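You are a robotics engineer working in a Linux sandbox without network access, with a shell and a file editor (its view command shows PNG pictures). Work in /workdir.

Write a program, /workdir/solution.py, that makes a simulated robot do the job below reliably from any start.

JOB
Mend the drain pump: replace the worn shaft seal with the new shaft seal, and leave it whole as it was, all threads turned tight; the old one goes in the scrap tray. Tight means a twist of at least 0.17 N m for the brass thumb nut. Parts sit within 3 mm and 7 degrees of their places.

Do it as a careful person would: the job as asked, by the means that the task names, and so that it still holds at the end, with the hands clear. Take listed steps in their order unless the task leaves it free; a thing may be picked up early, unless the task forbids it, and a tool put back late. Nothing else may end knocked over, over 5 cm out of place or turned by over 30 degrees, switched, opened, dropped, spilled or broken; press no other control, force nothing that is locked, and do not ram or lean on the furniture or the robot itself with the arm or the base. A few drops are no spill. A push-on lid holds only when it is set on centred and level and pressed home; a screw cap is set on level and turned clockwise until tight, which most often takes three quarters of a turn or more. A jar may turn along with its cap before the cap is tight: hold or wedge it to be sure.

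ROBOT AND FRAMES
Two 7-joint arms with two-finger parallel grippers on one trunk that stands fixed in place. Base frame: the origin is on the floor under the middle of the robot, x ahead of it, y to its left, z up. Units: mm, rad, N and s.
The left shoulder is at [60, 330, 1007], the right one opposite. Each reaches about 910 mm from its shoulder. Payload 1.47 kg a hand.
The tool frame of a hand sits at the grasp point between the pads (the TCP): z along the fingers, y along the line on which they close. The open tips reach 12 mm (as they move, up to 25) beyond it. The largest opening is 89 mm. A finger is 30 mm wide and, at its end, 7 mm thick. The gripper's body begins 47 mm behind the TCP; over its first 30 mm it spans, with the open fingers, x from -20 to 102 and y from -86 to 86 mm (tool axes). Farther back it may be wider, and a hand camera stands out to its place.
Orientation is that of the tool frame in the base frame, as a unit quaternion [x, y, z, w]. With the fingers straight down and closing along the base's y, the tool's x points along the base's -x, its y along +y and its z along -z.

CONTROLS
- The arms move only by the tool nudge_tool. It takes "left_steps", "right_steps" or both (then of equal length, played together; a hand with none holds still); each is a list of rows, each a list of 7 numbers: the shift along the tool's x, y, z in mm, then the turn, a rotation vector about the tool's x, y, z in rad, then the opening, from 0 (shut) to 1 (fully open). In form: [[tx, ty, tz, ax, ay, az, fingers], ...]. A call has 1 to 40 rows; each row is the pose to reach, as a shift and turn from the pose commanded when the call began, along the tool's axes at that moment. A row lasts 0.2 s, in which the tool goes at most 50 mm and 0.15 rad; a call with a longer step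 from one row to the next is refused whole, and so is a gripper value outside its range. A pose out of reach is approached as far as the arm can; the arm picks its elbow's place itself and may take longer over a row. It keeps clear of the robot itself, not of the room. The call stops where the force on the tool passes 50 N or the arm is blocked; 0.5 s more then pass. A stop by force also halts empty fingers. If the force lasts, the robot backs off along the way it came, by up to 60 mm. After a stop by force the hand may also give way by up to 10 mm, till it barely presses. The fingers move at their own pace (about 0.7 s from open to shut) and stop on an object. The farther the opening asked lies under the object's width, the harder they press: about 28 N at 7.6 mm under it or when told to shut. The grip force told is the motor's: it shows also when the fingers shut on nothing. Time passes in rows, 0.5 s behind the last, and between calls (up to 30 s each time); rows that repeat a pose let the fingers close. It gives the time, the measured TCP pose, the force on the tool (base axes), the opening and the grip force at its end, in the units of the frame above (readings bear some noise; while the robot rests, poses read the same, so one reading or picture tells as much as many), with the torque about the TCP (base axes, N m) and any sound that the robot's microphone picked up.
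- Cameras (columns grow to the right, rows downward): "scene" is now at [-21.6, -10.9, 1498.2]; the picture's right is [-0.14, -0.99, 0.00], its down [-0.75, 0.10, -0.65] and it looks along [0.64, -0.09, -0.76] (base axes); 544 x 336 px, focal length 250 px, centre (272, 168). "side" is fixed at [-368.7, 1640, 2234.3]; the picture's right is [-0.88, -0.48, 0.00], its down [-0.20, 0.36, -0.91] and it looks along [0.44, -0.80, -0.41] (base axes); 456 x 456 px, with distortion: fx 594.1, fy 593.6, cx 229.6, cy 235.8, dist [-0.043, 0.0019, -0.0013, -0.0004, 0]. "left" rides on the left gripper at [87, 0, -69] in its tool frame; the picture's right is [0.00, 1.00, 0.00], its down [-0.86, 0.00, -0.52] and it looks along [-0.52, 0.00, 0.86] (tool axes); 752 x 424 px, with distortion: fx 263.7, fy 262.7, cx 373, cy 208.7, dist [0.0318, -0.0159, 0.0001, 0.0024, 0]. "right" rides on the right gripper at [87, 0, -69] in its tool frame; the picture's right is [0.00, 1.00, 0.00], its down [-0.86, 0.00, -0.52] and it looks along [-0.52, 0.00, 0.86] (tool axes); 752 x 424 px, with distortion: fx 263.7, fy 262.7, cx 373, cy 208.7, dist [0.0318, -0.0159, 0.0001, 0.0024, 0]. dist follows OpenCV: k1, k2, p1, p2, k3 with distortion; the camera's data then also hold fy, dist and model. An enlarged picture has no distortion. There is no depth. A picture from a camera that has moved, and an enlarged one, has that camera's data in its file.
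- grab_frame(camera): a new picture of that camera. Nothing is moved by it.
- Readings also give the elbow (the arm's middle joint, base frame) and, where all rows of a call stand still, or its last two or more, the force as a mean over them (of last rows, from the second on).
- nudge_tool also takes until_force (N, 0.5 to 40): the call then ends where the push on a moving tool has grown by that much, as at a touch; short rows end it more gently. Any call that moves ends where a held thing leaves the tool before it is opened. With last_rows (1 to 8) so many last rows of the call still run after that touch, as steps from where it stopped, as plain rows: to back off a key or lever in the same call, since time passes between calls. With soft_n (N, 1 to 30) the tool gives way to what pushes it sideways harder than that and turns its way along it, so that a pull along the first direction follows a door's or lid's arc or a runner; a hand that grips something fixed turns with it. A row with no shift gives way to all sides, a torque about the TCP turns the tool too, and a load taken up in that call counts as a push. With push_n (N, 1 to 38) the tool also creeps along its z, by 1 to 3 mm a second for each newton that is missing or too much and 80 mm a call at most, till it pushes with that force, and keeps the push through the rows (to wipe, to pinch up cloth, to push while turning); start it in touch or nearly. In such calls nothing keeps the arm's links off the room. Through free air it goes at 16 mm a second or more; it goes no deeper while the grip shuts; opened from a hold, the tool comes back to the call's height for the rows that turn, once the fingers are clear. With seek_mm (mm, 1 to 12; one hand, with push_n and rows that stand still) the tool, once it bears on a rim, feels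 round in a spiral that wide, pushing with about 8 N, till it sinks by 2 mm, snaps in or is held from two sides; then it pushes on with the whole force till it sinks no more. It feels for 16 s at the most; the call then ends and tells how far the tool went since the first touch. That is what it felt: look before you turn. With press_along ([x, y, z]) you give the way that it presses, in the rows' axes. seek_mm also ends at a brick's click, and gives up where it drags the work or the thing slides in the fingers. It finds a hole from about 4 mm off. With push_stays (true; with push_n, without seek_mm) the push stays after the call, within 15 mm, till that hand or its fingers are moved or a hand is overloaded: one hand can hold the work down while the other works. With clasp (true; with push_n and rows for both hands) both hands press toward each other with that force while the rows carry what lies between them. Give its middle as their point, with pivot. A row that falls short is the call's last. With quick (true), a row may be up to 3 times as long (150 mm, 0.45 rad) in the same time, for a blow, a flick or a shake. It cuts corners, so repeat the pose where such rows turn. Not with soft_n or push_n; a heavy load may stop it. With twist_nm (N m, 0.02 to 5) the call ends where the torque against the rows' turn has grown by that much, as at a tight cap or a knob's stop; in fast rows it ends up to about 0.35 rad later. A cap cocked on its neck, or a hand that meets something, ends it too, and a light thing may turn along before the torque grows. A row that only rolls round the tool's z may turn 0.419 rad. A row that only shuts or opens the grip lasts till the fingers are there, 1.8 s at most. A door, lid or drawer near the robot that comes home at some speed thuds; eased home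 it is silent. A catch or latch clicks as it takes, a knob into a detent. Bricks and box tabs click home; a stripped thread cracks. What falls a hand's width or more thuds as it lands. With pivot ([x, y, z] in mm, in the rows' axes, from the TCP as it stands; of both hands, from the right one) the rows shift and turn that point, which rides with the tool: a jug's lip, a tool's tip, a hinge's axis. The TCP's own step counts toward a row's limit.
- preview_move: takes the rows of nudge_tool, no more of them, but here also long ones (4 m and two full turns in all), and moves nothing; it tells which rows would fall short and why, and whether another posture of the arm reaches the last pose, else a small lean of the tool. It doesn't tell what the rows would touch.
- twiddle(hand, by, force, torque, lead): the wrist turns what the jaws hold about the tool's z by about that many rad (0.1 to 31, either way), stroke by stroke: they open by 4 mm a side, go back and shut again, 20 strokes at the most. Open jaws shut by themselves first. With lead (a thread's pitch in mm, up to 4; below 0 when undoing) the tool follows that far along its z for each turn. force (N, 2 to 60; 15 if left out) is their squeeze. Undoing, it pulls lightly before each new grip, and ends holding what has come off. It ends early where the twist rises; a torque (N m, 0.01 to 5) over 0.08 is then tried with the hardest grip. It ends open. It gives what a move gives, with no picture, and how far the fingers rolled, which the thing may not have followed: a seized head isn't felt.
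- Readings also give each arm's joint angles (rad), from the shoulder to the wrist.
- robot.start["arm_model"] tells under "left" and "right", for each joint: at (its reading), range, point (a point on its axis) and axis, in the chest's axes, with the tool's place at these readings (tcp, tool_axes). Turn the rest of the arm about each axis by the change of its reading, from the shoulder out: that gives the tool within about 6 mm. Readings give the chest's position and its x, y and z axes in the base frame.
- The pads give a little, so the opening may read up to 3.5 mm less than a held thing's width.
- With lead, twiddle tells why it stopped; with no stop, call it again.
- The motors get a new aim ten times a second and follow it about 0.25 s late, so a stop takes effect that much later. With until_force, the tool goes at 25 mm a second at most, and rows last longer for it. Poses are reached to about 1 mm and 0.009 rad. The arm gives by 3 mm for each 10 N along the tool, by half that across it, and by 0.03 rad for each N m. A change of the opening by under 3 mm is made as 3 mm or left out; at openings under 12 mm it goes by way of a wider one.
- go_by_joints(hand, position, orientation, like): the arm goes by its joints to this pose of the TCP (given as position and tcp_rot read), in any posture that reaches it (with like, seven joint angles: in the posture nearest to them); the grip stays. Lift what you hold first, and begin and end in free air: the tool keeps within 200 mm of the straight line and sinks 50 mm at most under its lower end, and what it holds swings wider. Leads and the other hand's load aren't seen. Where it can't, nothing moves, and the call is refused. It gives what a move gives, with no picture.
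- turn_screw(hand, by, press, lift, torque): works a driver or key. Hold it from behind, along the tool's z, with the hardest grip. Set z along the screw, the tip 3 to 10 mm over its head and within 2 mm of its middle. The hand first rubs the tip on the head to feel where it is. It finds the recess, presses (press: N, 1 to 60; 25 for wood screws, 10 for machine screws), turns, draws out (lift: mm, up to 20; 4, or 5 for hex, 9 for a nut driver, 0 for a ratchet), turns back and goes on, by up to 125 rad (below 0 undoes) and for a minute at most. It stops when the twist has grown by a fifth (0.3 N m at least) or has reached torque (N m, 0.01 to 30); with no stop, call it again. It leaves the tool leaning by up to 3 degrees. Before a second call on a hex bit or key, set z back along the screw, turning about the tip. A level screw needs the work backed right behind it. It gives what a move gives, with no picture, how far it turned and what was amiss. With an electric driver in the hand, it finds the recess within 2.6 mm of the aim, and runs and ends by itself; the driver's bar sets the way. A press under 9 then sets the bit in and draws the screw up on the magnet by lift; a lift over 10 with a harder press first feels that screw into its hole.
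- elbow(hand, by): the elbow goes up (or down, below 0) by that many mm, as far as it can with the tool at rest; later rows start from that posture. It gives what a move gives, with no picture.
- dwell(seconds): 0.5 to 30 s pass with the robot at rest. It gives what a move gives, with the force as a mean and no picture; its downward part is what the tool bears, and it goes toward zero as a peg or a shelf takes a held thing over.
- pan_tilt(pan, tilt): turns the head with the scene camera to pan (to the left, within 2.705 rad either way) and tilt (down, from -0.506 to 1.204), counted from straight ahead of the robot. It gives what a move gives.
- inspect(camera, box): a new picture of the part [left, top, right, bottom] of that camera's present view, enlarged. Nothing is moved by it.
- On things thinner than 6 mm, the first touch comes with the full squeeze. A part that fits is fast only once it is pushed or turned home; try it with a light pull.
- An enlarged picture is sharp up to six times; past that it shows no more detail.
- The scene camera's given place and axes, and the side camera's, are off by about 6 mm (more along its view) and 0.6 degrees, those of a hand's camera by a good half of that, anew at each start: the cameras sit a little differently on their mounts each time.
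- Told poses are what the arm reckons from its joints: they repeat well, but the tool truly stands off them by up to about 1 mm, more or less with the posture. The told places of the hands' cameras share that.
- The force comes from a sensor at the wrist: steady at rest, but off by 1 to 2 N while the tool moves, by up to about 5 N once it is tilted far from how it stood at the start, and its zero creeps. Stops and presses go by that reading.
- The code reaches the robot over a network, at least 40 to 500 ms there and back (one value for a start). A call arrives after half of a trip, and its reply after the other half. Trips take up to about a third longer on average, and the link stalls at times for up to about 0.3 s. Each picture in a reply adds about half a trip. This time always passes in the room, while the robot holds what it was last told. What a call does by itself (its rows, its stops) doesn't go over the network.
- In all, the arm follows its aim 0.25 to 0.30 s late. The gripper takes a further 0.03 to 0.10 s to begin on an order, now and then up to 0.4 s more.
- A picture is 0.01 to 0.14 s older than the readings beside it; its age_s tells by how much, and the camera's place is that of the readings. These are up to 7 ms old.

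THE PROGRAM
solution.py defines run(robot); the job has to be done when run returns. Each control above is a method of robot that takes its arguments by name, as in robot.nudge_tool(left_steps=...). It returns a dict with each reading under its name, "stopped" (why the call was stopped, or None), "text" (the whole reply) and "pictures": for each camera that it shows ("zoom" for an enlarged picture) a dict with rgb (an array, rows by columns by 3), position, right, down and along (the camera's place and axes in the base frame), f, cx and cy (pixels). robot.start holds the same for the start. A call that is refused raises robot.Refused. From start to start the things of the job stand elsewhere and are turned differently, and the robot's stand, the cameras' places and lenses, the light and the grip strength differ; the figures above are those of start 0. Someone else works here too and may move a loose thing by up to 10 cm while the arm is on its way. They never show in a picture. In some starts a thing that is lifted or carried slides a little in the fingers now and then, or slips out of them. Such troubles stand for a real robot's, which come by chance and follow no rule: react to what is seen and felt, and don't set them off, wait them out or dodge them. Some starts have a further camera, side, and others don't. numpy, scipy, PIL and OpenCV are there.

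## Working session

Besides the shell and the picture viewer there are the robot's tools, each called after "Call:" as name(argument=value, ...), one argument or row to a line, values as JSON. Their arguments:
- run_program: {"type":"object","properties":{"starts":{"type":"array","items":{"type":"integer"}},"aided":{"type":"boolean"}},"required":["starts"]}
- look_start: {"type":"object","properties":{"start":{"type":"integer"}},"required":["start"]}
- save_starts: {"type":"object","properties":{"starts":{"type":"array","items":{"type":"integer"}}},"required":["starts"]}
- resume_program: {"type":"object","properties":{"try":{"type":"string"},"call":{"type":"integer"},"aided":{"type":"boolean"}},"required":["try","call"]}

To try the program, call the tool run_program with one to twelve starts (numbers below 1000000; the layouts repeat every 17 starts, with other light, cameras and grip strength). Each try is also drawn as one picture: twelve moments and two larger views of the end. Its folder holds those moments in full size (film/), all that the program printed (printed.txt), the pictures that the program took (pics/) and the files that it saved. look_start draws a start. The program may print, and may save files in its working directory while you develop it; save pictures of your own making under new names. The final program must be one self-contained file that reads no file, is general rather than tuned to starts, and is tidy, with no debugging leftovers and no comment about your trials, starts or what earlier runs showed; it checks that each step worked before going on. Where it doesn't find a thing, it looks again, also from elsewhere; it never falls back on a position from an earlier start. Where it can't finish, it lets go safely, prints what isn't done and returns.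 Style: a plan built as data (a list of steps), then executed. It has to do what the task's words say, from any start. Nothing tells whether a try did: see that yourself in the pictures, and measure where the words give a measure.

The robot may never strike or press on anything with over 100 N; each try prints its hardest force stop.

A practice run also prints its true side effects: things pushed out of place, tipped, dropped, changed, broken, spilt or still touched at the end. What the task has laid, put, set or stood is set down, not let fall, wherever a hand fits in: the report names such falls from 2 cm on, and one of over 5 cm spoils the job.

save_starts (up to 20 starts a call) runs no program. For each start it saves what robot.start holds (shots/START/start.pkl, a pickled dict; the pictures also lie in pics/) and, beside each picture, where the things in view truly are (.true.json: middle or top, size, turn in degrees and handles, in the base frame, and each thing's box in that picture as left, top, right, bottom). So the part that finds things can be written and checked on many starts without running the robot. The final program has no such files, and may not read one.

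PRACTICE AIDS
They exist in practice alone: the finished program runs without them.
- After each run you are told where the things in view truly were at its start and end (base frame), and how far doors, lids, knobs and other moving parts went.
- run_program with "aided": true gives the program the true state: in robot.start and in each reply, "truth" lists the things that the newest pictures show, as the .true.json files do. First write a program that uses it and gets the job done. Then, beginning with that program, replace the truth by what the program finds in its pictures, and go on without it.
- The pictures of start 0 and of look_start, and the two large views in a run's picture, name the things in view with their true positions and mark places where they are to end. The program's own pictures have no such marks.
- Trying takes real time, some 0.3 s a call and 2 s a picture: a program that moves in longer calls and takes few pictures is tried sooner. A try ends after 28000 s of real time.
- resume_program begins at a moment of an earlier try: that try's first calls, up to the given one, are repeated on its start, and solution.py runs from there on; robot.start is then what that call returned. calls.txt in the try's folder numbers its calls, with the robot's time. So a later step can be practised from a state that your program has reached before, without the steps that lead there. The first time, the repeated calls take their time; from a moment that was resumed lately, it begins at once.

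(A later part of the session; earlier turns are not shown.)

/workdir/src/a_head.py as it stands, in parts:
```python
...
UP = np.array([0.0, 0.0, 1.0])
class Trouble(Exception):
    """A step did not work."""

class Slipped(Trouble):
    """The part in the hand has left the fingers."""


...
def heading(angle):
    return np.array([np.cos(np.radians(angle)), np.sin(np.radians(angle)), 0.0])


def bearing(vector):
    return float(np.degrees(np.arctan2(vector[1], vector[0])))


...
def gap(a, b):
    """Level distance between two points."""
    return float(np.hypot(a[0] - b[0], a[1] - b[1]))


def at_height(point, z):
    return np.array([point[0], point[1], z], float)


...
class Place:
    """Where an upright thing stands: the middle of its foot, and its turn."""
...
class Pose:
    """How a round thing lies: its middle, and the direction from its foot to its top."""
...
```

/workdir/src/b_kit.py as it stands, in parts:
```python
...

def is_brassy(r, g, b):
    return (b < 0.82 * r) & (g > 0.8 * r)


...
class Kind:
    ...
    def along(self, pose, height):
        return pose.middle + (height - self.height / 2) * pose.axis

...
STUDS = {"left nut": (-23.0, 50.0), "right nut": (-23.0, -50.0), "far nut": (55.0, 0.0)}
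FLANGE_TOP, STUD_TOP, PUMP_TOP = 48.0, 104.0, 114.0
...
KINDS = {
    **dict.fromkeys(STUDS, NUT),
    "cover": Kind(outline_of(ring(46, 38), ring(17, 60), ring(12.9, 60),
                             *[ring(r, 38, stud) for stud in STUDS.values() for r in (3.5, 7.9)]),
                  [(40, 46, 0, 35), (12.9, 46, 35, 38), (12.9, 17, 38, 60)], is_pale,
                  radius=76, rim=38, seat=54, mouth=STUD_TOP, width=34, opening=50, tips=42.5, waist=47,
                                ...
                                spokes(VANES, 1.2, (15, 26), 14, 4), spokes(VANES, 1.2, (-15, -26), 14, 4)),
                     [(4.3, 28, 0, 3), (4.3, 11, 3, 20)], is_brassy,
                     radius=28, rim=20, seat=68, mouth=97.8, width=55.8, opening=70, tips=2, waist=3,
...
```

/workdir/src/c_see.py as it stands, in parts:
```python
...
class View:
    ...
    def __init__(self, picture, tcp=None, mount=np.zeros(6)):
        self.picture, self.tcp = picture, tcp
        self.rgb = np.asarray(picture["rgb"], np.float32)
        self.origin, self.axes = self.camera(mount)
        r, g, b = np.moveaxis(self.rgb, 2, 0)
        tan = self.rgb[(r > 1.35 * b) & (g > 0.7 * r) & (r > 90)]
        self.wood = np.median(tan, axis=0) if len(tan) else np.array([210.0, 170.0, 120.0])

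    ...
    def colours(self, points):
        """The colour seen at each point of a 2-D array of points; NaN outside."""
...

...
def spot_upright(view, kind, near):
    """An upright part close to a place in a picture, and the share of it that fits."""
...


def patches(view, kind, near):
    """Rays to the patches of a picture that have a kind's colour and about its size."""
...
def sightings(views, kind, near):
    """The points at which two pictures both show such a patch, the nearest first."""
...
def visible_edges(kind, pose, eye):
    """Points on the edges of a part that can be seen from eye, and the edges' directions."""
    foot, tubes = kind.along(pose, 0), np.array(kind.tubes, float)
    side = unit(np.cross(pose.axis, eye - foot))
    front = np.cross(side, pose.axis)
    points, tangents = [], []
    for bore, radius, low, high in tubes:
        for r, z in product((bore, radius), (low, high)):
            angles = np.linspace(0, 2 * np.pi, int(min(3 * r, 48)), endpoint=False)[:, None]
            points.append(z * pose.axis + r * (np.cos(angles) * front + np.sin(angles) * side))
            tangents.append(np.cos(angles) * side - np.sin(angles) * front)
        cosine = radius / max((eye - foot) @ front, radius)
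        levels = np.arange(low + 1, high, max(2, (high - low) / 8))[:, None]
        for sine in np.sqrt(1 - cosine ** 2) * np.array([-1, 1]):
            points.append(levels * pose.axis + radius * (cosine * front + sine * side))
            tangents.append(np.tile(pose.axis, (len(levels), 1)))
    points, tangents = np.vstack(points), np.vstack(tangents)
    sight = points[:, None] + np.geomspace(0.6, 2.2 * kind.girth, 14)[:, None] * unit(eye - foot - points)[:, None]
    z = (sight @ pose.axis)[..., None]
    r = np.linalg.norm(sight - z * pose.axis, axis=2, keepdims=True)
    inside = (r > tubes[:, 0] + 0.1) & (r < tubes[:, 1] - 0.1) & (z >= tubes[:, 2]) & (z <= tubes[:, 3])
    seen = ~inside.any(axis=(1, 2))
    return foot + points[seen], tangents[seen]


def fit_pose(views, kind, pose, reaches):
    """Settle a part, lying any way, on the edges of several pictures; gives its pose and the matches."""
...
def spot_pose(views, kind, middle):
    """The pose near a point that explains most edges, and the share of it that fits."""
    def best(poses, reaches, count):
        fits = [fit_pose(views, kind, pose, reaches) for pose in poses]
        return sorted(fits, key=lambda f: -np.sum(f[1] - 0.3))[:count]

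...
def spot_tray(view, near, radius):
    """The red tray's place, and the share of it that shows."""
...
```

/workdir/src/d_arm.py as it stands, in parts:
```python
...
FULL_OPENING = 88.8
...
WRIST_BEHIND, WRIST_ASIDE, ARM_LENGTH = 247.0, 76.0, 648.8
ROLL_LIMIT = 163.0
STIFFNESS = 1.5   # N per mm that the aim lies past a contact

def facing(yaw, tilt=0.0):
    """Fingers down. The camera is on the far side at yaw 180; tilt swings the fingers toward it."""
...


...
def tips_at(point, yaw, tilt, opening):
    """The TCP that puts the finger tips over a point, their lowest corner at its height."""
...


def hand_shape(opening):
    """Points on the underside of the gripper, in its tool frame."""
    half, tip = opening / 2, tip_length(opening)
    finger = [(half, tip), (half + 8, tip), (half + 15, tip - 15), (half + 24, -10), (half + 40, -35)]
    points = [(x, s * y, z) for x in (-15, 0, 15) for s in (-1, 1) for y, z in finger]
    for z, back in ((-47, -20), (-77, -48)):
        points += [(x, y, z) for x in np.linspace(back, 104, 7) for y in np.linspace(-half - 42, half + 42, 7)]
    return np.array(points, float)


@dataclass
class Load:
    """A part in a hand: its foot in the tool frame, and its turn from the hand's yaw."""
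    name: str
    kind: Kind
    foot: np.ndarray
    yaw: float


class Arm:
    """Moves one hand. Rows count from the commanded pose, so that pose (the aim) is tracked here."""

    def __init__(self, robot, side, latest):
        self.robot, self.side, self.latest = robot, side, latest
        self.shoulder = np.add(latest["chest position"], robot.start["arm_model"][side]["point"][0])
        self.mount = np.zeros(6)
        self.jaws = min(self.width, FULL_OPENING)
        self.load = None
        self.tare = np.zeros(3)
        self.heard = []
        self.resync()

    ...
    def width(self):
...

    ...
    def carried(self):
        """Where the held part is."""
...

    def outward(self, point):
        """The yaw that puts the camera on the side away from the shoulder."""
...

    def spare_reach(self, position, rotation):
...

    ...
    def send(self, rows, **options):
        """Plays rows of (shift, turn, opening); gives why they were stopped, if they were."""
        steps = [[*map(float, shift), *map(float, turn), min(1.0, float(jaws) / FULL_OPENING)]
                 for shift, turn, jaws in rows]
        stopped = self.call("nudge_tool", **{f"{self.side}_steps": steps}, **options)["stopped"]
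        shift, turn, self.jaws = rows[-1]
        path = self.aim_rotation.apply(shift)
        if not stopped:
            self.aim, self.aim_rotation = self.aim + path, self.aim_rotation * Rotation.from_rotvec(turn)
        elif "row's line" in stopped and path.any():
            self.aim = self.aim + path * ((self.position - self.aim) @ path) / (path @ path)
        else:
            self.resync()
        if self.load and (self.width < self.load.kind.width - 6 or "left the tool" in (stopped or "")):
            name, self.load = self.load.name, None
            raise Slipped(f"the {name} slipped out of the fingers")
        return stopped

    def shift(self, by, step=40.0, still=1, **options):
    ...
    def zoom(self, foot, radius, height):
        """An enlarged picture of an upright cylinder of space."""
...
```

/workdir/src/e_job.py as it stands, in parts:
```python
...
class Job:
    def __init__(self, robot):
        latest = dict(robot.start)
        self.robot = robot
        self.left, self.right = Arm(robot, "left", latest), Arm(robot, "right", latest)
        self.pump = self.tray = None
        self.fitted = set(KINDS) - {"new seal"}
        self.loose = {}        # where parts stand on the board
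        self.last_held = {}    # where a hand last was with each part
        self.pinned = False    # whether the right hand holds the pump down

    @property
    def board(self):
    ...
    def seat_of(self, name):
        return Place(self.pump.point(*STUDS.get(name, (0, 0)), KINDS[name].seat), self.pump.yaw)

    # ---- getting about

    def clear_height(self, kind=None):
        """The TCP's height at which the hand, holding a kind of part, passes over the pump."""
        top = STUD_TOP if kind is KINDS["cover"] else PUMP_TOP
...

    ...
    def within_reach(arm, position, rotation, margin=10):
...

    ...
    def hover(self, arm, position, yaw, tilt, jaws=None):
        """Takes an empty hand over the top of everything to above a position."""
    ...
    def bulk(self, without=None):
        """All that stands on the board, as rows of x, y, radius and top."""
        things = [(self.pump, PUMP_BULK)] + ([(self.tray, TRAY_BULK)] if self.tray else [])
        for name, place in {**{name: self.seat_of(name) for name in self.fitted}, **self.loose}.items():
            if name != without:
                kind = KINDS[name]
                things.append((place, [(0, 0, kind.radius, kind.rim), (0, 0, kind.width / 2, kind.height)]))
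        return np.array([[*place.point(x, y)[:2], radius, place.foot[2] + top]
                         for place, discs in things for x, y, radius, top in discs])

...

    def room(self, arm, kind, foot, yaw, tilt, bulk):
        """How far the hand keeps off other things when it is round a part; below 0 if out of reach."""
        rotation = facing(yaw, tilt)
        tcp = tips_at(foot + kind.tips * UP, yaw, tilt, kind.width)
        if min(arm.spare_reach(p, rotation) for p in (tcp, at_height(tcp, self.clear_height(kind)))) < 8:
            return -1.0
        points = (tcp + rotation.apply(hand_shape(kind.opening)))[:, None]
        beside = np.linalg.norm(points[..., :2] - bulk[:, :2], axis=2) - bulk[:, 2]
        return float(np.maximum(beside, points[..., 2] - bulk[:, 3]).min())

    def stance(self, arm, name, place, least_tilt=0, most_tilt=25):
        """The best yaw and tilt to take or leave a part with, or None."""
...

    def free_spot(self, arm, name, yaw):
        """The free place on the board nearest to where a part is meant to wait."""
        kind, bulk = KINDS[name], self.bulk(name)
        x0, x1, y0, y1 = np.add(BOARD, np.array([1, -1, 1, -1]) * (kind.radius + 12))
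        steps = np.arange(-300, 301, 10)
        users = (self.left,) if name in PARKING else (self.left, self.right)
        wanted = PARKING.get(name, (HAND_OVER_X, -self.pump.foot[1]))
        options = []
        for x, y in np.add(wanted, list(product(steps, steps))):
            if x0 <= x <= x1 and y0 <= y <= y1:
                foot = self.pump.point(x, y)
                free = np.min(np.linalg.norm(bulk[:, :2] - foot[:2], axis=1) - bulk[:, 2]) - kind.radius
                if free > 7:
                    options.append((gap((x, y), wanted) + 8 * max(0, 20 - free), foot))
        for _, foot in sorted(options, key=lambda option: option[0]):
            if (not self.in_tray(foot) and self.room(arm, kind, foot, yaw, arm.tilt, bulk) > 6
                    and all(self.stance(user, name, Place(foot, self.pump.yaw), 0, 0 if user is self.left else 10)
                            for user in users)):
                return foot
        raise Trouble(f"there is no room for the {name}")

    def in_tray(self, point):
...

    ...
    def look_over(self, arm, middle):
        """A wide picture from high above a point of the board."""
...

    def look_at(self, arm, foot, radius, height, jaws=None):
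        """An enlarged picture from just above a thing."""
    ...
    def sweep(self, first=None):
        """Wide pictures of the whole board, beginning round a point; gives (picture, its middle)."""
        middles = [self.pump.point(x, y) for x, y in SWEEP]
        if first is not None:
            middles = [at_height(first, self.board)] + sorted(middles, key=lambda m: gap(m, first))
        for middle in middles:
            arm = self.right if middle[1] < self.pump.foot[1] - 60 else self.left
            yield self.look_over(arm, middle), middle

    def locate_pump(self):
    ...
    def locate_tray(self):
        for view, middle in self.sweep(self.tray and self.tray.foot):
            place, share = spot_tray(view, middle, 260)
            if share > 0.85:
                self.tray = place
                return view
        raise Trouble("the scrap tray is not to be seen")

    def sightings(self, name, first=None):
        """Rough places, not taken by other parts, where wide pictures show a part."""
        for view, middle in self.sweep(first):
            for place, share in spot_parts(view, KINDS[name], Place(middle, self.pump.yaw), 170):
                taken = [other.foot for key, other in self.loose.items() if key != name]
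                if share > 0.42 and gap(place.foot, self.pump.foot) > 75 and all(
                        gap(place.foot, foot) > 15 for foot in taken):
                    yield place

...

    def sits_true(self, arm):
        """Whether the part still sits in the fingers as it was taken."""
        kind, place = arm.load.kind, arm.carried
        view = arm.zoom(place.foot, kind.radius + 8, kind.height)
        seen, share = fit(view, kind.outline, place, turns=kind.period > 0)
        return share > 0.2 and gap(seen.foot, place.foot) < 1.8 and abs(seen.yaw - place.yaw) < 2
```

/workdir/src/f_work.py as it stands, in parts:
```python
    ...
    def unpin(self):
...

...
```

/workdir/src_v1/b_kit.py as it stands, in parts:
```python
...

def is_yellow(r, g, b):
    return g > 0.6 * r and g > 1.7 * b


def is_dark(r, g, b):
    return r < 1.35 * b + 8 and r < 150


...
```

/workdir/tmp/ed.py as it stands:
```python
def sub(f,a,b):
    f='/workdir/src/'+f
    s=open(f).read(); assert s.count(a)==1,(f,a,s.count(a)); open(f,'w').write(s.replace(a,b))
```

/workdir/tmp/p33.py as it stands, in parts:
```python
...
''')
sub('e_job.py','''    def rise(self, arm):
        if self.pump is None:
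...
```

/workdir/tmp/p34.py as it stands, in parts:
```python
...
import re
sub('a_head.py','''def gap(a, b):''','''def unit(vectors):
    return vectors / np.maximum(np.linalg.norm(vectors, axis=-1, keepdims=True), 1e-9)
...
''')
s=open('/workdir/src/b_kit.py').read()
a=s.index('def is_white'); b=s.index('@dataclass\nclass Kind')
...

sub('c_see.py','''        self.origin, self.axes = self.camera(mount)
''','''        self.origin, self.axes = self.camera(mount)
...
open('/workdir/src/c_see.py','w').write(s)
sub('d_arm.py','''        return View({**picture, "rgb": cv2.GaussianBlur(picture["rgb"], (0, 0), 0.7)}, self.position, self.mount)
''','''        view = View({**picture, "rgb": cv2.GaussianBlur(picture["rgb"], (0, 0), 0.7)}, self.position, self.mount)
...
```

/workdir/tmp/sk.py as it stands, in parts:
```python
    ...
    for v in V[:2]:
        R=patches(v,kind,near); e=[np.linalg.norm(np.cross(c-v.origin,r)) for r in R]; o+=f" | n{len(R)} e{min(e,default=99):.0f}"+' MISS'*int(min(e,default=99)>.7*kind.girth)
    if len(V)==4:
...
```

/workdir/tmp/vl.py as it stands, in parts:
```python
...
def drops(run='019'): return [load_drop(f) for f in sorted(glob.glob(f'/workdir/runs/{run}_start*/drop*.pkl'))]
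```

View /workdir/tmp/sm.png

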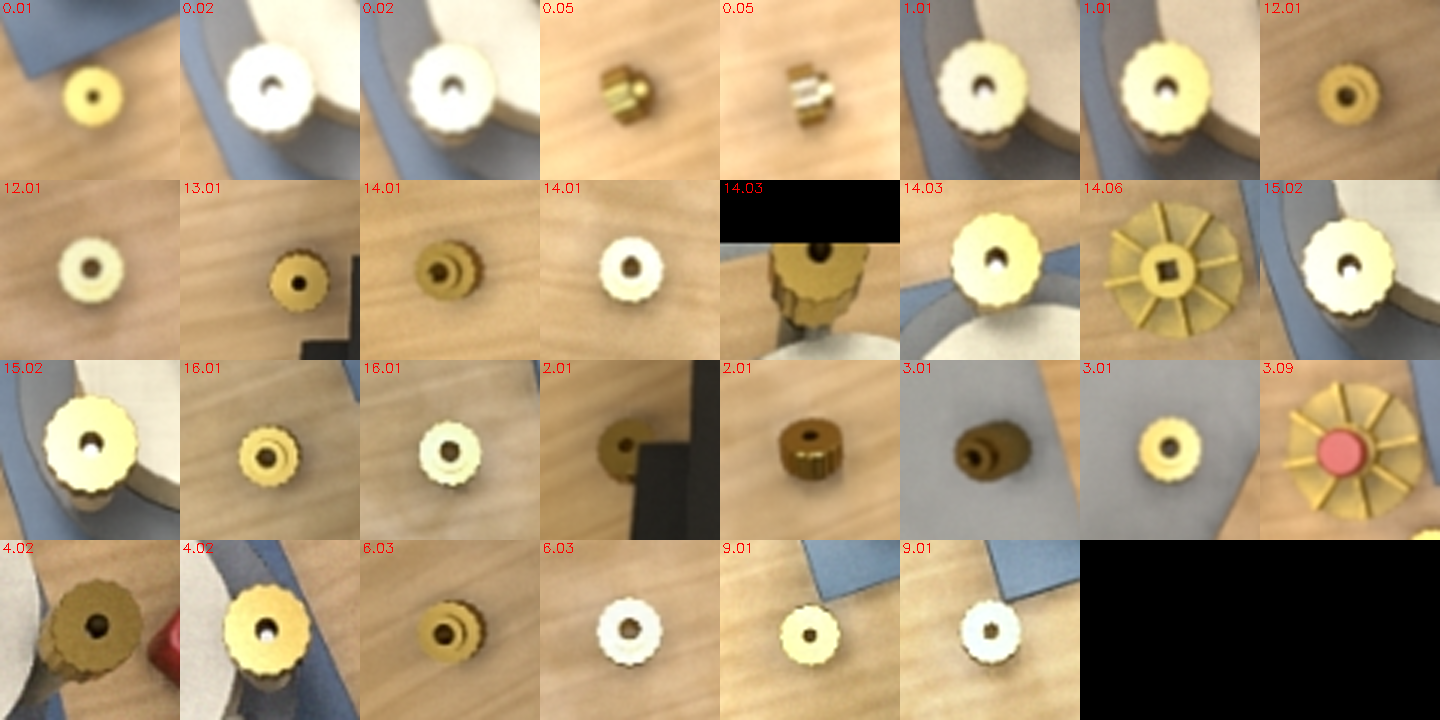

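View /workdir/tmp/sm2.png

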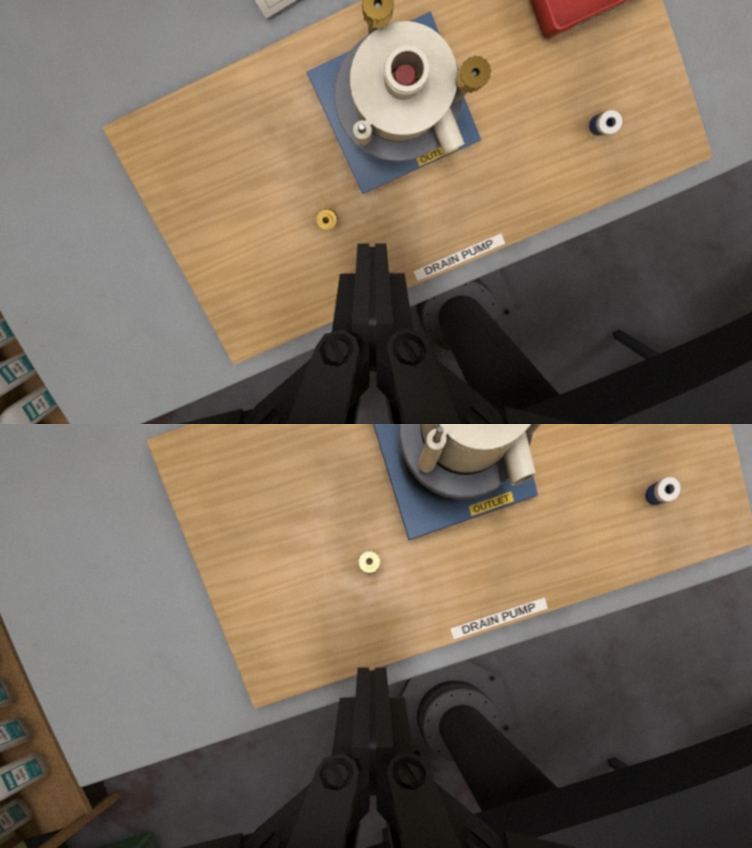

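```bash
cd /workdir/tmp && cat > sn.py <<'EOF'
exec(open('/workdir/tmp/vl.py').read())
for d in drops():
    t=d['truth']
    if not t or t['centre'][2]<700 or t['tilt']>20 and t['tilt']<160: continue
    if d['name'] not in ('impeller','cover') and d['name'] not in STUDS: continue
    c=np.array(t['centre'],float); k=KINDS[d['name']]
    for v in d['views'][:2]:
        r=k.girth*.7; z=-7 if d['name']=='impeller' else 8 if d['name']=='cover' else 8
        P=np.array([[c+r*heading(a)+z*UP for a in range(0,360,10)]]); C=v.colours(P)[0]/v.wood
        print(d['id'],d['name'],t['tilt'],np.nanmedian(C,0),'b/r %.2f g/r %.2f'%(np.nanmedian(C[:,2]/C[:,0]),np.nanmedian(C[:,1]/C[:,0])),'wood',v.wood)
EOF
python3 sn.py 2>&1 | sort -k2,2 | head -90
```

```text
0.06 cover 0 [1.08 1.34 1.88] b/r 1.74 g/r 1.24 wood [237. 191. 132.]
6.04 cover 0 [1.24 1.48 1.94] b/r 1.57 g/r 1.19 wood [190. 155. 106.]
0.04 far nut 0 [0.68 0.65 0.43] b/r 0.63 g/r 0.96 wood [242. 196. 137.]
14.03 far nut 0 [0.96 0.97 0.68] b/r 0.71 g/r 1.01 wood [195. 159. 106.]
14.03 far nut 0 [1.2  1.47 1.67] b/r 1.40 g/r 1.23 wood [212. 173. 115.]
15.04 far nut 0 [0.77 0.75 0.5 ] b/r 0.65 g/r 0.98 wood [187. 153. 105.]
15.05 far nut 180 [1.2  1.45 1.75] b/r 1.46 g/r 1.22 wood [213. 175. 122.]
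15.05 far nut 180 [1.25 1.35 1.08] b/r 0.87 g/r 1.08 wood [183. 149. 102.]
2.03 far nut 0 [1.1  1.1  0.78] b/r 0.72 g/r 1.01 wood [189. 153. 101.]
3.04 far nut 0 [0.57 0.54 0.33] b/r 0.58 g/r 0.94 wood [217. 172. 116.]
3.05 far nut 0 [0.64 0.62 0.4 ] b/r 0.63 g/r 0.96 wood [214. 169. 115.]
4.03 far nut 180 [0.71 0.68 0.46] b/r 0.65 g/r 0.96 wood [191. 156. 111.]
4.03 far nut 180 [1.36 1.66 1.89] b/r 1.39 g/r 1.22 wood [185. 151. 110.]
6.03 far nut 180 [1.03 1.04 0.74] b/r 0.72 g/r 1.01 wood [177. 144. 100.]
6.03 far nut 180 [1.26 1.54 2.09] b/r 1.66 g/r 1.22 wood [198. 163. 115.]
1.06 impeller 0 [0.93 0.96 0.58] b/r 0.60 g/r 1.03 wood [208. 160. 105.]
1.07 impeller 0 [0.97 1.   0.64] b/r 0.65 g/r 1.04 wood [205. 158. 104.]
14.06 impeller 0 [0.91 0.97 0.86] b/r 0.92 g/r 1.06 wood [197. 161. 107.]
14.07 impeller 8 [0.85 0.86 0.49] b/r 0.59 g/r 1.02 wood [201. 164. 109.]
14.07 impeller 8 [0.87 0.91 0.66] b/r 0.78 g/r 1.04 wood [194. 159. 107.]
3.09 impeller 0 [0.88 0.95 0.83] b/r 0.92 g/r 1.06 wood [225. 178. 121.]
4.06 impeller 0 [0.84 0.9  0.77] b/r 0.90 g/r 1.06 wood [177. 144. 103.]
0.01 left nut 0 [1.09 1.28 1.08] b/r 0.99 g/r 1.17 wood [234. 190. 132.]
0.02 left nut 0 [1.07 1.31 1.89] b/r 1.77 g/r 1.23 wood [239. 194. 135.]
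0.02 left nut 0 [1.11 1.37 1.94] b/r 1.75 g/r 1.24 wood [230. 186. 130.]
1.01 left nut 0 [1.22 1.58 1.7 ] b/r 1.40 g/r 1.30 wood [209. 161. 106.]
1.01 left nut 0 [1.26 1.61 1.96] b/r 1.56 g/r 1.28 wood [201. 154. 101.]
12.01 left nut 180 [1.15 1.17 0.88] b/r 0.76 g/r 1.02 wood [184. 147. 103.]
12.01 left nut 180 [1.32 1.61 1.79] b/r 1.35 g/r 1.22 wood [188. 151. 107.]
13.01 left nut 0 [0.91 0.92 0.86] b/r 1.02 g/r 1.01 wood [203. 167. 118.]
13.02 left nut 0 [0.97 1.01 1.04] b/r 1.06 g/r 1.03 wood [193. 159. 113.]
14.01 left nut 180 [0.82 0.81 0.57] b/r 0.69 g/r 0.99 wood [208. 170. 114.]
14.01 left nut 180 [1.21 1.47 2.01] b/r 1.67 g/r 1.22 wood [211. 173. 118.]
15.01 left nut 0 [1.25 1.41 1.18] b/r 0.94 g/r 1.13 wood [204. 167. 115.]
15.02 left nut 0 [1.2  1.47 1.63] b/r 1.35 g/r 1.23 wood [212. 173. 120.]
15.02 left nut 0 [1.26 1.55 1.93] b/r 1.53 g/r 1.22 wood [202. 165. 114.]
16.01 left nut 180 [1.31 1.39 1.09] b/r 0.83 g/r 1.06 wood [185. 157. 111.]
16.01 left nut 180 [1.35 1.61 1.77] b/r 1.30 g/r 1.18 wood [182. 155. 111.]
3.01 left nut 180 [0.45 0.43 0.3 ] b/r 0.66 g/r 0.96 wood [211. 167. 113.]
3.01 left nut 180 [1.24 1.47 1.33] b/r 1.08 g/r 1.19 wood [206. 163. 112.]
4.01 left nut 180 [1.29 1.37 1.09] b/r 0.84 g/r 1.06 wood [195. 159. 113.]
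4.01 left nut 180 [1.3  1.58 1.76] b/r 1.36 g/r 1.22 wood [196. 160. 116.]
9.01 left nut 0 [1.04 1.21 1.34] b/r 1.29 g/r 1.16 wood [244. 210. 147.]
9.01 left nut 0 [1.09 1.3  1.79] b/r 1.65 g/r 1.20 wood [227. 196. 138.]
12.02 right nut 180 [1.28 1.36 1.07] b/r 0.84 g/r 1.07 wood [191. 153. 108.]
12.02 right nut 180 [1.3  1.6  1.66] b/r 1.29 g/r 1.23 wood [196. 157. 112.]
13.03 right nut 0 [0.92 0.92 0.91] b/r 0.98 g/r 1.00 wood [204. 168. 119.]
13.03 right nut 0 [1.27 1.56 2.12] b/r 1.67 g/r 1.23 wood [191. 159. 110.]
16.02 right nut 180 [0.76 0.76 0.56] b/r 0.72 g/r 1.00 wood [174. 147. 104.]
16.02 right nut 180 [1.36 1.61 1.83] b/r 1.35 g/r 1.18 wood [178. 152. 109.]
3.02 right nut 0 [0.75 0.73 0.49] b/r 0.66 g/r 0.98 wood [195. 154. 104.]
3.03 right nut 0 [1.23 1.37 1.11] b/r 0.90 g/r 1.12 wood [208. 165. 111.]
4.02 right nut 0 [0.77 0.74 0.52] b/r 0.66 g/r 0.97 wood [185. 151. 107.]
4.02 right nut 0 [1.32 1.47 1.21] b/r 0.92 g/r 1.11 wood [192. 156. 111.]
9.02 right nut 180 [0.89 0.84 0.58] b/r 0.65 g/r 0.94 wood [254. 226. 159.]
9.02 right nut 180 [1.01 1.15 1.59] b/r 1.58 g/r 1.14 wood [253. 222. 159.]
```

```bash
cd /workdir/tmp && cat > p35.py <<'EOF'
from ed import sub
sub('b_kit.py','''def is_brassy(r, g, b):
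    return (b < 0.82 * r) & (g > 0.8 * r)
''','''def is_yellow(r, g, b):
    return g > 0.75 * r + 0.3 * b


def is_brassy(r, g, b):
    return is_yellow(r, g, b) | ((b < 0.82 * r) & (g > 0.8 * r)) | (g > 1.12)
''')
sub('b_kit.py','''[(4.3, 28, 0, 3), (4.3, 11, 3, 20)], is_brassy''','''[(4.3, 28, 0, 3), (4.3, 11, 3, 20)], is_yellow''')
EOF
python3 p35.py; cat > sk2.py <<'EOF'
exec(open('/workdir/tmp/vl.py').read())
for d in drops(*sys.argv[1:2]):
    t=d['truth']
    if not t or t['centre'][2]<700 or d['id']=='13.03': continue
    kind=KINDS[d['name']]; c=np.array(t['centre'],float); V=d['views']; near=at_height(c,750); o=f"{d['id']:6}{d['name']:11}t{t['tilt']:<4} z{c[2]:.0f}"
    for v in V[:2]:
        R=patches(v,kind,near); e=[np.linalg.norm(np.cross(c-v.origin,r)) for r in R]; o+=f" | n{len(R)} e{min(e,default=99):.0f}"+' MISS'*int(min(e,default=99)>.8*kind.girth)
    if len(V)>1:
        S=sightings(V[:2],kind,near); S=[s for s in S if 715<s[2]<875]
        o+=f" | base {np.linalg.norm(V[0].origin-V[1].origin):.0f} S {len(S)} best {min([np.linalg.norm(s-c) for s in S],default=99):.0f}"
    if len(V)>1 or 'MISS' in o: print(o)
EOF
python3 sk2.py
```

```text
0.02  left nut   t0    z846 | n29 e1 | n20 e1 | base 10 S 6 best 2
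0.05  far nut    t90   z753 | n26 e2 | n30 e7 | base 98 S 10 best 4
0.07  impeller   t57   z823 | n10 e7 | n8 e7 | base 19 S 3 best 7
1.01  left nut   t0    z846 | n13 e2 | n14 e2 | base 8 S 4 best 8
1.03  far nut    t90   z753 | n17 e3 | n15 e2 | base 93 S 5 best 16
1.05  cap        t144  z750 | n2 e3 | n3 e3 | base 44 S 1 best 4
1.08  back plate t10   z757 | n1 e2 | n1 e19 | base 74 S 0 best 99
1.09  worn seal  t90   z753 | n9 e3 | n10 e3 | base 197 S 3 best 3
1.10  new seal   t90   z753 | n4 e1 | n7 e1 | base 140 S 2 best 4
12.01 left nut   t180  z748 | n16 e1 | n20 e1 | base 111 S 5 best 1
12.02 right nut  t180  z748 | n18 e15 MISS | n22 e1 | base 82 S 8 best 47
13.01 left nut   t0    z748 | n12 e13 MISS
13.02 left nut   t0    z748 | n13 e12 MISS
14.01 left nut   t180  z748 | n20 e1 | n26 e1 | base 159 S 3 best 1
14.02 right nut  t90   z752 | n22 e1 | n11 e0 | base 243 S 3 best 1
14.03 far nut    t0    z846 | n22 e3 | n19 e3 | base 84 S 8 best 16
14.07 impeller   t8    z754 | n5 e2 | n4 e2 | base 70 S 2 best 4
14.08 back plate t19   z764 | n1 e4 | n1 e2 | base 81 S 1 best 7
14.09 worn seal  t90   z753 | n5 e1 | n7 e1 | base 134 S 2 best 2
15.02 left nut   t0    z846 | n20 e1 | n17 e31 MISS | base 10 S 5 best 117
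15.05 far nut    t180  z748 | n16 e1 | n19 e0 | base 85 S 10 best 4
16.01 left nut   t180  z748 | n18 e2 | n20 e1 | base 101 S 5 best 2
16.02 right nut  t180  z748 | n16 e1 | n20 e1 | base 144 S 6 best 2
2.01  left nut   t45   z751 | n24 e3 | n30 e1 | base 175 S 5 best 2
2.02  right nut  t90   z752 | n23 e2 | n16 e2 | base 250 S 10 best 2
2.04  far nut    t90   z753 | n24 e1 | n23 e1 | base 101 S 4 best 2
3.01  left nut   t180  z738 | n12 e1 | n23 e0 | base 305 S 7 best 2
3.06  cover      t150  z773 | n4 e30 | n3 e37 | base 153 S 2 best 46
3.08  cap        t0    z836 | n1 e1 | n1 e1 | base 43 S 1 best 1
4.01  left nut   t180  z748 | n22 e2 | n22 e1 | base 101 S 4 best 2
4.02  right nut  t0    z846 | n20 e1 | n23 e73 MISS | base 84 S 6 best 94
4.03  far nut    t180  z748 | n24 e1 | n31 e0 | base 173 S 5 best 1
4.05  cap        t90   z749 | n1 e2 | n4 e1 | base 96 S 1 best 3
6.01  left nut   t90   z753 | n21 e1 | n21 e0 | base 77 S 9 best 3
6.03  far nut    t180  z748 | n22 e1 | n33 e1 | base 139 S 6 best 1
6.06  impeller   t34   z764 | n10 e4 | n14 e5 | base 68 S 2 best 6
9.01  left nut   t0    z748 | n33 e2 | n28 e1 | base 81 S 16 best 12
9.02  right nut  t180  z748 | n28 e1 | n26 e1 | base 183 S 7 best 1
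```

```bash
cd /workdir/tmp && cat > sk3.py <<'EOF'
exec(open('/workdir/tmp/vl.py').read())
for d in drops(*sys.argv[1:2]):
    t=d['truth']
    if not t or t['centre'][2]<700 or d['id']=='13.03' or len(d['views'])<4: continue
    kind=KINDS[d['name']]; c=np.array(t['centre'],float); V=d['views']; o=f"{d['id']:6}{d['name']:11}t{t['tilt']:<4} y{t['yaw']:<5}"
    for v in V[2:]: v.wood=V[1].wood
    S=sightings(V[2:],kind,c); g=S[0] if S and np.linalg.norm(S[0]-c)<20+kind.girth else None
    o+=f" zoom {None if g is None else (g-c).round()}"
    p,s=spot_pose(V[2:],kind,c+[3,-3,4] if g is None else g)
    alt=[fit_pose(V[2:],kind,Pose(p.middle+sh*p.axis,-p.axis),(3,3,2,2,1.5,1.2)) for sh in (-5,-2,0,2,5)]
    m=fit_pose(V[2:],kind,p,(1.2,))[1]
    o+=f" lean {p.lean:.0f} b{bearing(p.axis):.0f} {(p.middle-c).round(1)} {s:.2f} n{len(m)}"+' BAD'*int(abs(p.lean-t['tilt'])>8)
    for off in (.3,.45,.6):
        o+=f" | {np.sum(m-off):.0f} v {max(np.sum(a[1]-off) for a in alt):.0f}"
    print(o)
EOF
python3 sk3.py
```

```text
0.02  left nut   t0    y-125.0 zoom [-2. -0. -1.] lean 2 b80 [-0.1 -0.3  0.1] 0.86 n152 | 76 v 61 | 53 v 23 | 30 v -14
0.05  far nut    t90   y178.0 zoom [-1.  1.  1.] lean 90 b88 [-0.3  0.4  0.1] 0.74 n196 | 80 v 46 | 51 v 17 | 21 v -12
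0.07  impeller   t57   y-101.0 zoom [ 3. -4. -5.] lean 57 b126 [-0.2 -0.5  0. ] 0.61 n288 | 90 v 13 | 47 v -22 | 4 v -57
1.01  left nut   t0    y-136.0 zoom [ 1. -0. -3.] lean 3 b-163 [0.4 1.6 0.4] 0.77 n154 | 78 v 61 | 55 v 23 | 32 v -14
1.03  far nut    t90   y-129.0 zoom [ 0.  1. -3.] lean 91 b-39 [0.4 1.3 1.3] 0.75 n150 | 66 v 57 | 44 v 28 | 21 v -1
1.05  cap        t144  y134.0 zoom [ 0.  2. -1.] lean 145 b-89 [0.5 1.8 0.6] 0.71 n184 | 70 v 67 | 42 v 43 | 15 v 20
1.08  back plate t10   y-88.0 zoom [  2.  -0. -27.] lean 10 b144 [-0.   1.5 -0.1] 0.65 n352 | 110 v -26 | 57 v -78 | 5 v -130
1.09  worn seal  t90   y67.0  zoom [ -2.   1. -12.] lean 89 b158 [ 0.5  1.5 -1.3] 0.74 n264 | 116 v 66 | 76 v 26 | 37 v -13
1.10  new seal   t90   y-176.0 zoom [ 2.  3. 11.] lean 90 b-86 [-0.1  2.2 -0.6] 0.86 n263 | 146 v 97 | 107 v 57 | 67 v 17
12.01 left nut   t180  y132.0 zoom [-1.  0. -8.] lean 177 b-170 [0.1 0.9 0.8] 0.71 n264 | 97 v 59 | 57 v 35 | 18 v 12
12.02 right nut  t180  y-1.0  zoom [-1.  1. -4.] lean 176 b135 [-0.4  1.   1.2] 0.68 n264 | 95 v 49 | 55 v 26 | 16 v 3
14.01 left nut   t180  y131.0 zoom [-0. -0. -4.] lean 179 b-178 [ 0.6 -0.4  0.5] 0.80 n264 | 125 v 65 | 86 v 42 | 46 v 18
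14.02 right nut  t90   y64.0  zoom [ -5.   1. -13.] lean 89 b154 [ 0.5 -0.5  0.3] 0.80 n214 | 98 v 67 | 66 v 40 | 34 v 14
14.03 far nut    t0    y-127.0 zoom [-0. -1.  2.] lean 2 b-169 [ 0.4 -1.  -0.6] 0.88 n154 | 88 v 79 | 64 v 41 | 41 v 4
14.07 impeller   t8    y-96.0 zoom [  0.  -3. -11.] lean 8 b89 [ 0.1 -0.9  0.9] 0.71 n314 | 132 v 25 | 85 v -10 | 38 v -44
14.08 back plate t19   y-78.0 zoom [  5.  -2. -25.] lean 19 b180 [ 0.4 -1.   0.5] 0.67 n360 | 126 v -7 | 72 v -58 | 18 v -110
14.09 worn seal  t90   y0.0   zoom [-1.  0. -5.] lean 90 b-90 [ 0.2 -0.9 -0. ] 0.84 n263 | 134 v 92 | 94 v 53 | 55 v 13
15.02 left nut   t0    y-88.0 zoom [-1. -1.  2.] lean 2 b152 [ 0.3 -0.6  0.6] 0.87 n154 | 80 v 71 | 57 v 33 | 34 v -4
15.05 far nut    t180  y-105.0 zoom [ -2.  -0. -10.] lean 179 b-173 [-0.3  0.3 -0.9] 0.79 n264 | 124 v 73 | 85 v 49 | 45 v 26
16.01 left nut   t180  y128.0 zoom [-2.  1. -8.] lean 179 b169 [-0.8  1.1 -0.4] 0.80 n264 | 121 v 80 | 82 v 56 | 42 v 33
16.02 right nut  t180  y144.0 zoom [-2.  1. -5.] lean 179 b169 [-0.5  0.8  0.6] 0.79 n264 | 123 v 73 | 84 v 49 | 44 v 26
2.01  left nut   t45   y-114.0 zoom [ 1. -1.  0.] lean 46 b-18 [0.  0.2 0. ] 0.92 n148 | 84 v 58 | 62 v 21 | 40 v -16
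2.02  right nut  t90   y137.0 zoom [-3. -1. -3.] lean 89 b-133 [-0.2 -0.7 -1.4] 0.83 n191 | 96 v 63 | 67 v 37 | 39 v 10
2.04  far nut    t90   y1.0   zoom [ 0. -1.  0.] lean 89 b-89 [ 0.3 -0.1  0.3] 0.82 n194 | 102 v 53 | 72 v 24 | 43 v -6
3.01  left nut   t180  y-132.0 zoom [-0.  0. -3.] lean 179 b-163 [ 0.7 -0.1  0.6] 0.77 n264 | 126 v 62 | 87 v 39 | 47 v 15
3.06  cover      t150  y98.0  zoom None lean 149 b-22 [4.2 0.4 2. ] 0.40 n582 | 58 v -66 | -29 v -154 | -117 v -242
3.08  cap        t0    y-165.0 zoom [-0. -1. -1.] lean 179 b-169 [-0.  -0.6 -2.4] 0.74 n192 BAD | 67 v 83 | 38 v 59 | 10 v 36
4.01  left nut   t180  y166.0 zoom [-2.  1. -8.] lean 179 b-169 [-0.6  1.5 -0.4] 0.83 n262 | 134 v 78 | 94 v 54 | 55 v 31
4.02  right nut  t0    y-129.0 zoom None lean 176 b-12 [-0.   1.8  3.9] 0.67 n250 BAD | 90 v 84 | 53 v 61 | 15 v 38
4.03  far nut    t180  y102.0 zoom [-2.  2. -7.] lean 178 b-175 [-1.2  1.3 -0.8] 0.83 n264 | 134 v 75 | 95 v 51 | 55 v 27
4.05  cap        t90   y-12.0 zoom [1. 1. 1.] lean 86 b77 [ 0.4  1.  -0.1] 0.79 n167 | 81 v 57 | 56 v 30 | 31 v 6
6.01  left nut   t90   y-170.0 zoom [ 0. -0. -1.] lean 90 b-80 [ 0.2  0.6 -0. ] 0.88 n150 | 86 v 55 | 63 v 29 | 41 v 4
6.03  far nut    t180  y142.0 zoom [-0.  0. -5.] lean 179 b139 [0.3 0.3 1.5] 0.82 n264 | 132 v 76 | 93 v 52 | 53 v 29
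6.06  impeller   t34   y-79.0 zoom [ 2.  5. -9.] lean 34 b-110 [-0.3  0.4 -0.5] 0.73 n307 | 130 v 9 | 84 v -24 | 38 v -56
9.01  left nut   t0    y-130.0 zoom [-3.  0. -4.] lean 15 b44 [-3.3 -0.8 -3.6] 0.72 n147 BAD | 59 v 46 | 37 v 10 | 14 v -26
9.02  right nut  t180  y-60.0 zoom [ 0.  0. -2.] lean 179 b157 [0.7 0.1 2.2] 0.85 n264 | 146 v 77 | 107 v 53 | 67 v 29
```

```bash
cd /workdir/tmp && cat > p36.py <<'EOF'
from ed import sub
import re
# ---- seeing
sub('c_see.py','''    for bore, radius, low, high in tubes:
        for r, z in product((bore, radius), (low, high)):
            angles = np.linspace(0, 2 * np.pi, int(min(3 * r, 48)), endpoint=False)[:, None]
            points.append(z * pose.axis + r * (np.cos(angles) * front + np.sin(angles) * side))
            tangents.append(np.cos(angles) * side - np.sin(angles) * front)
        cosine''','''    rims = [rim for tube in kind.tubes for rim in product(tube[:2], tube[2:])]
    for r, z in (rim for rim in rims if rims.count(rim) == 1):
        angles = np.linspace(0, 2 * np.pi, int(min(3 * r, 48)), endpoint=False)[:, None]
        points.append(z * pose.axis + r * (np.cos(angles) * front + np.sin(angles) * side))
        tangents.append(np.cos(angles) * side - np.sin(angles) * front)
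    for _, radius, low, high in tubes:
        cosine''')
sub('c_see.py','-np.sum(f[1] - 0.3)','-np.sum(f[1] - 0.45)')
# ---- arm
sub('a_head.py','''class Slipped(Trouble):
    """The part in the hand has left the fingers."""
''','''class Missing(Trouble):
    """A part is nowhere to be seen."""
''')
sub('d_arm.py','''    return np.array(points, float)


@dataclass
class Load:
    """A part in a hand: its foot in the tool frame, and its turn from the hand's yaw."""
    name: str
    kind: Kind
    foot: np.ndarray
    yaw: float
''','''    return np.array(points + list(product((-55, 55), (-55, 0, 55), (-130, -190, -250))), float)


@dataclass
class Load:
    """A part in a hand: its foot in the tool frame, its turn from the hand's yaw, and the jaws' width."""
    name: str
    kind: Kind
    foot: np.ndarray
    yaw: float
    width: float
''')
sub('d_arm.py','''    def __init__(self, robot, side, latest):
        self.robot, self.side, self.latest = robot, side, latest
''','''    def __init__(self, robot, side, latest, last_seen):
        self.robot, self.side, self.latest, self.last_seen = robot, side, latest, last_seen
''')
sub('d_arm.py','''        if self.load and (self.width < self.load.kind.width - 6 or "left the tool" in (stopped or "")):
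            name, self.load = self.load.name, None
            raise Slipped(f"the {name} slipped out of the fingers")
        return stopped
''','''        if self.load:
            self.last_seen[self.load.name] = self.carried.foot
            if self.width < self.load.width - 5 or "left the tool" in (stopped or ""):
                name, self.load = self.load.name, None
                raise Trouble(f"the {name} slipped out of the fingers")
        return stopped
''')
# ---- job
sub('e_job.py','''        latest = dict(robot.start)
        self.robot = robot
        self.left, self.right = Arm(robot, "left", latest), Arm(robot, "right", latest)
        self.pump = self.tray = None
        self.fitted = set(KINDS) - {"new seal"}
        self.loose = {}        # where parts stand on the board
        self.last_held = {}    # where a hand last was with each part
        self.pinned = False    # whether the right hand holds the pump down
''','''        self.robot = robot
        self.pump = self.tray = None
        self.fitted = set(KINDS) - {"new seal"}
        self.loose = {}        # where parts stand on the board
        self.last_seen = {}    # where to begin a search for each part
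        self.pinned = False    # whether the right hand holds the pump down
        latest = dict(robot.start)
        self.left, self.right = (Arm(robot, side, latest, self.last_seen) for side in ("left", "right"))
''')
sub('e_job.py','''        return Place(self.pump.point(*STUDS.get(name, (0, 0)), KINDS[name].seat), self.pump.yaw)
''','''        return Place(self.pump.point(*STUDS.get(name, (0, 0)), KINDS[name].seat), self.pump.yaw)

    def known_parts(self, without):
        places = {**{name: self.seat_of(name) for name in self.fitted}, **self.loose}
        return [(KINDS[name], place) for name, place in places.items() if name != without]
''')
sub('e_job.py','''        for name, place in {**{name: self.seat_of(name) for name in self.fitted}, **self.loose}.items():
            if name != without:
                kind = KINDS[name]
                things.append((place, [(0, 0, kind.radius, kind.rim), (0, 0, kind.width / 2, kind.height)]))
''','''        things += [(place, [(0, 0, kind.radius, kind.rim), (0, 0, kind.width / 2, kind.height)])
                   for kind, place in self.known_parts(without)]
''')
sub('e_job.py','''    def room(self, arm, kind, foot, yaw, tilt, bulk):
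        """How far the hand keeps off other things when it is round a part; below 0 if out of reach."""
        rotation = facing(yaw, tilt)
        tcp = tips_at(foot + kind.tips * UP, yaw, tilt, kind.width)
        if min(arm.spare_reach(p, rotation) for p in (tcp, at_height(tcp, self.clear_height(kind)))) < 8:
            return -1.0
        points = (tcp + rotation.apply(hand_shape(kind.opening)))[:, None]
        beside = np.linalg.norm(points[..., :2] - bulk[:, :2], axis=2) - bulk[:, 2]
        return float(np.maximum(beside, points[..., 2] - bulk[:, 3]).min())
''','''    def room_at(self, arm, kind, tcp, rotation, bulk):
        """How far the hand, open for a kind of part, keeps off other things; below 0 if out of reach."""
        if not all(8 < arm.spare_reach(p, rotation) < MOST_SPARE
                   for p in (tcp, at_height(tcp, self.clear_height(kind)))):
            return -1.0
        points = (tcp + rotation.apply(hand_shape(kind.opening)))[:, None]
        beside = np.linalg.norm(points[..., :2] - bulk[:, :2], axis=2) - bulk[:, 2]
        return float(np.maximum(beside, points[..., 2] - bulk[:, 3]).min())

    def room(self, arm, kind, foot, yaw, tilt, bulk):
        """The same for a hand that is round an upright part."""
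        return self.room_at(arm, kind, tips_at(foot + kind.tips * UP, yaw, tilt, kind.width), facing(yaw, tilt), bulk)
''')
sub('d_arm.py','''ROLL_LIMIT = 163.0
''','''MOST_SPARE = 380.0   # with more reach than this to spare, the arm is folded too tight
ROLL_LIMIT = 163.0
''')
sub('e_job.py','''    def free_spot(self, arm, name, yaw):
        """The free place on the board nearest to where a part is meant to wait."""
''','''    def free_spot(self, arm, name, stances):
        """The free place on the board nearest to where a part is meant to wait, and the first yaw
        of the first list of stances, each a yaw and a tilt, that all suit the hand there."""
''')
sub('e_job.py','''        for _, foot in sorted(options, key=lambda option: option[0]):
            if (not self.in_tray(foot) and self.room(arm, kind, foot, yaw, arm.tilt, bulk) > 6
                    and all(self.stance(user, name, Place(foot, self.pump.yaw), 0, 0 if user is self.left else 10)
                            for user in users)):
                return foot
''','''        for (_, foot), poses in product(sorted(options, key=lambda option: option[0]), stances):
            if (not self.in_tray(foot) and all(self.room(arm, kind, foot, *pose, bulk) > 6 for pose in poses)
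                    and all(self.stance(user, name, Place(foot, self.pump.yaw), 0, 0 if user is self.left else 10)
                            for user in users)):
                return foot, poses[0][0]
''')
sub('e_job.py','''        """Wide pictures of the whole board, beginning round a point; gives (picture, its middle)."""''','''        """Points all over the board, beginning round a given one, each with the arm that looks at it."""''')
sub('e_job.py','''        for middle in middles:
            arm = self.right if middle[1] < self.pump.foot[1] - 60 else self.left
            yield self.look_over(arm, middle), middle
''','''        return [(self.right if middle[1] < self.pump.foot[1] - 60 else self.left, middle) for middle in middles]
''')
sub('e_job.py','''        for view, middle in self.sweep(self.tray and self.tray.foot):
            place, share = spot_tray(view, middle, 260)
            if share > 0.85:
                self.tray = place
                return view
''','''        for arm, middle in self.sweep(self.tray and self.tray.foot):
            place, share = spot_tray(self.look_over(arm, middle), middle, 260)
            if share > 0.85:
                self.tray = place
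                return
''')
s=open('/workdir/src/e_job.py').read()
a=s.index('    def sightings(self, name, first=None):'); b=s.index('    def sits_true(self, arm):')
s=s[:a]+'''    def handy(self, point):
        """The left arm, unless a point is far from it and nearer to the right one."""
        return self.left if gap(point, self.left.shoulder) < max(720, gap(point, self.right.shoulder)) else self.right

    def confirm(self, name, arm=None):
        """Measures a loose part anew; forgets its place if it no longer stands there."""
        if name in self.loose:
            kind, expected = KINDS[name], self.loose[name]
            if arm is None or gap(expected.foot, arm.shoulder) > 790:
                arm = self.handy(expected.foot)
            view = self.look_at(arm, expected.foot, kind.radius, kind.height, kind.opening)
            self.loose[name], share = spot_upright(view, kind, expected)
            self.last_seen[name] = expected.foot
            if share < 0.45:
                del self.loose[name]
        return name in self.loose

    def could_be(self, name, point):
        """Whether a point lies where a stray part can, and is not that of another part."""
        return (-25 < point[2] - self.board < PUMP_TOP + 30
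                and gap(point, self.handy(point).shoulder) < 830 and point[0] > 300
                and all(np.linalg.norm(point - place.point(z=kind.height / 2)) > 11
                        for kind, place in self.known_parts(name)))

    def examine(self, name, point):
        """How a part lies near a point, from two close pictures; None if it is not there."""
        kind, arm, views = KINDS[name], self.handy(point), []
        for yaw in arm.outward(point) + np.array([-45, 45]):
            position = at_height(point + 30 * heading(yaw), max(self.clear_height(), point[2] + 85))
            self.hover(arm, self.within_reach(arm, position, facing(yaw)), yaw, 0, FULL_OPENING)
            views.append(arm.zoom(point - kind.radius * UP, kind.radius + 22, 2 * kind.radius))
        for middle in sightings(views, kind, point)[:1] + [point]:
            pose, share = spot_pose(views, kind, middle)
            if share > 0.52 and self.could_be(name, pose.middle):
                return pose
        return None

    def seek(self, name):
        """Searches the bench for a part, with pairs of wide pictures; gives how it lies."""
        self.unpin()
        tried = []
        for arm, middle in self.sweep(self.last_seen.get(name)):
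            aside = 55 * heading(arm.outward(middle) + 90)
            views = [self.look_over(arm, middle + side * aside) for side in (-1, 1)]
            for point in sightings(views, KINDS[name], middle):
                if (gap(point, middle) < 240 and self.could_be(name, point)
                        and all(np.linalg.norm(point - other) > 6 for other in tried)):
                    tried.append(point)
                    pose = self.examine(name, point)
                    if pose:
                        self.last_seen[name] = pose.middle
                        return pose
        raise Missing(f"the {name} is not to be seen")

    def find(self, name, arm=None):
        """Where exactly a loose part stands. One that has strayed is sought, and stood up if need be."""
        kind = KINDS[name]
        for _ in range(7):
            if self.confirm(name, arm):
                return self.loose[name]
            pose = self.seek(name)
            foot = kind.along(pose, 0)
            place = Place(at_height(foot, self.board), self.pump.yaw)
            if (kind.girth * np.radians(pose.lean) < 3.5 and abs(foot[2] - self.board) < 5 and not self.in_tray(foot)
                    and any(self.stance(user, name, place) for user in (self.left, self.right))):
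                self.loose[name] = place
            else:
                self.stand_up(name, pose)
        raise Trouble(f"the {name} cannot be stood on the board")

'''+s[b:]
open('/workdir/src/e_job.py','w').write(s)
EOF
python3 p36.py && python3 sk3.py | grep -E "cap|BAD|seal|cover"
```

```text
1.05  cap        t144  y134.0 zoom [ 0.  2. -1.] lean 148 b-90 [0.4 2.2 0.6] 0.79 n134 | 60 v 57 | 40 v 42 | 20 v 26
1.09  worn seal  t90   y67.0  zoom [ -2.   1. -12.] lean 89 b158 [ 0.5  1.5 -1.3] 0.74 n264 | 116 v 66 | 76 v 26 | 37 v -13
1.10  new seal   t90   y-176.0 zoom [ 2.  3. 11.] lean 90 b-86 [-0.1  2.2 -0.5] 0.86 n263 | 148 v 99 | 108 v 60 | 69 v 20
14.09 worn seal  t90   y0.0   zoom [-1.  0. -5.] lean 90 b-90 [ 0.2 -0.9 -0. ] 0.84 n263 | 136 v 94 | 97 v 55 | 57 v 15
3.06  cover      t150  y98.0  zoom None lean 149 b-22 [4.2 0.5 1.9] 0.46 n426 | 52 v -80 | -11 v -150 | -75 v -220
3.08  cap        t0    y-165.0 zoom [-0. -1. -1.] lean 1 b-34 [-0.  -0.6 -1.7] 0.89 n102 | 52 v 53 | 37 v 32 | 21 v 11
4.05  cap        t90   y-12.0 zoom [1. 1. 1.] lean 90 b78 [ 0.3  1.3 -0.9] 0.77 n115 | 55 v 49 | 38 v 32 | 21 v 15
9.01  left nut   t0    y-130.0 zoom [-3.  0. -4.] lean 15 b44 [-3.3 -0.8 -3.6] 0.72 n147 BAD | 59 v 46 | 37 v 10 | 14 v -26
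```

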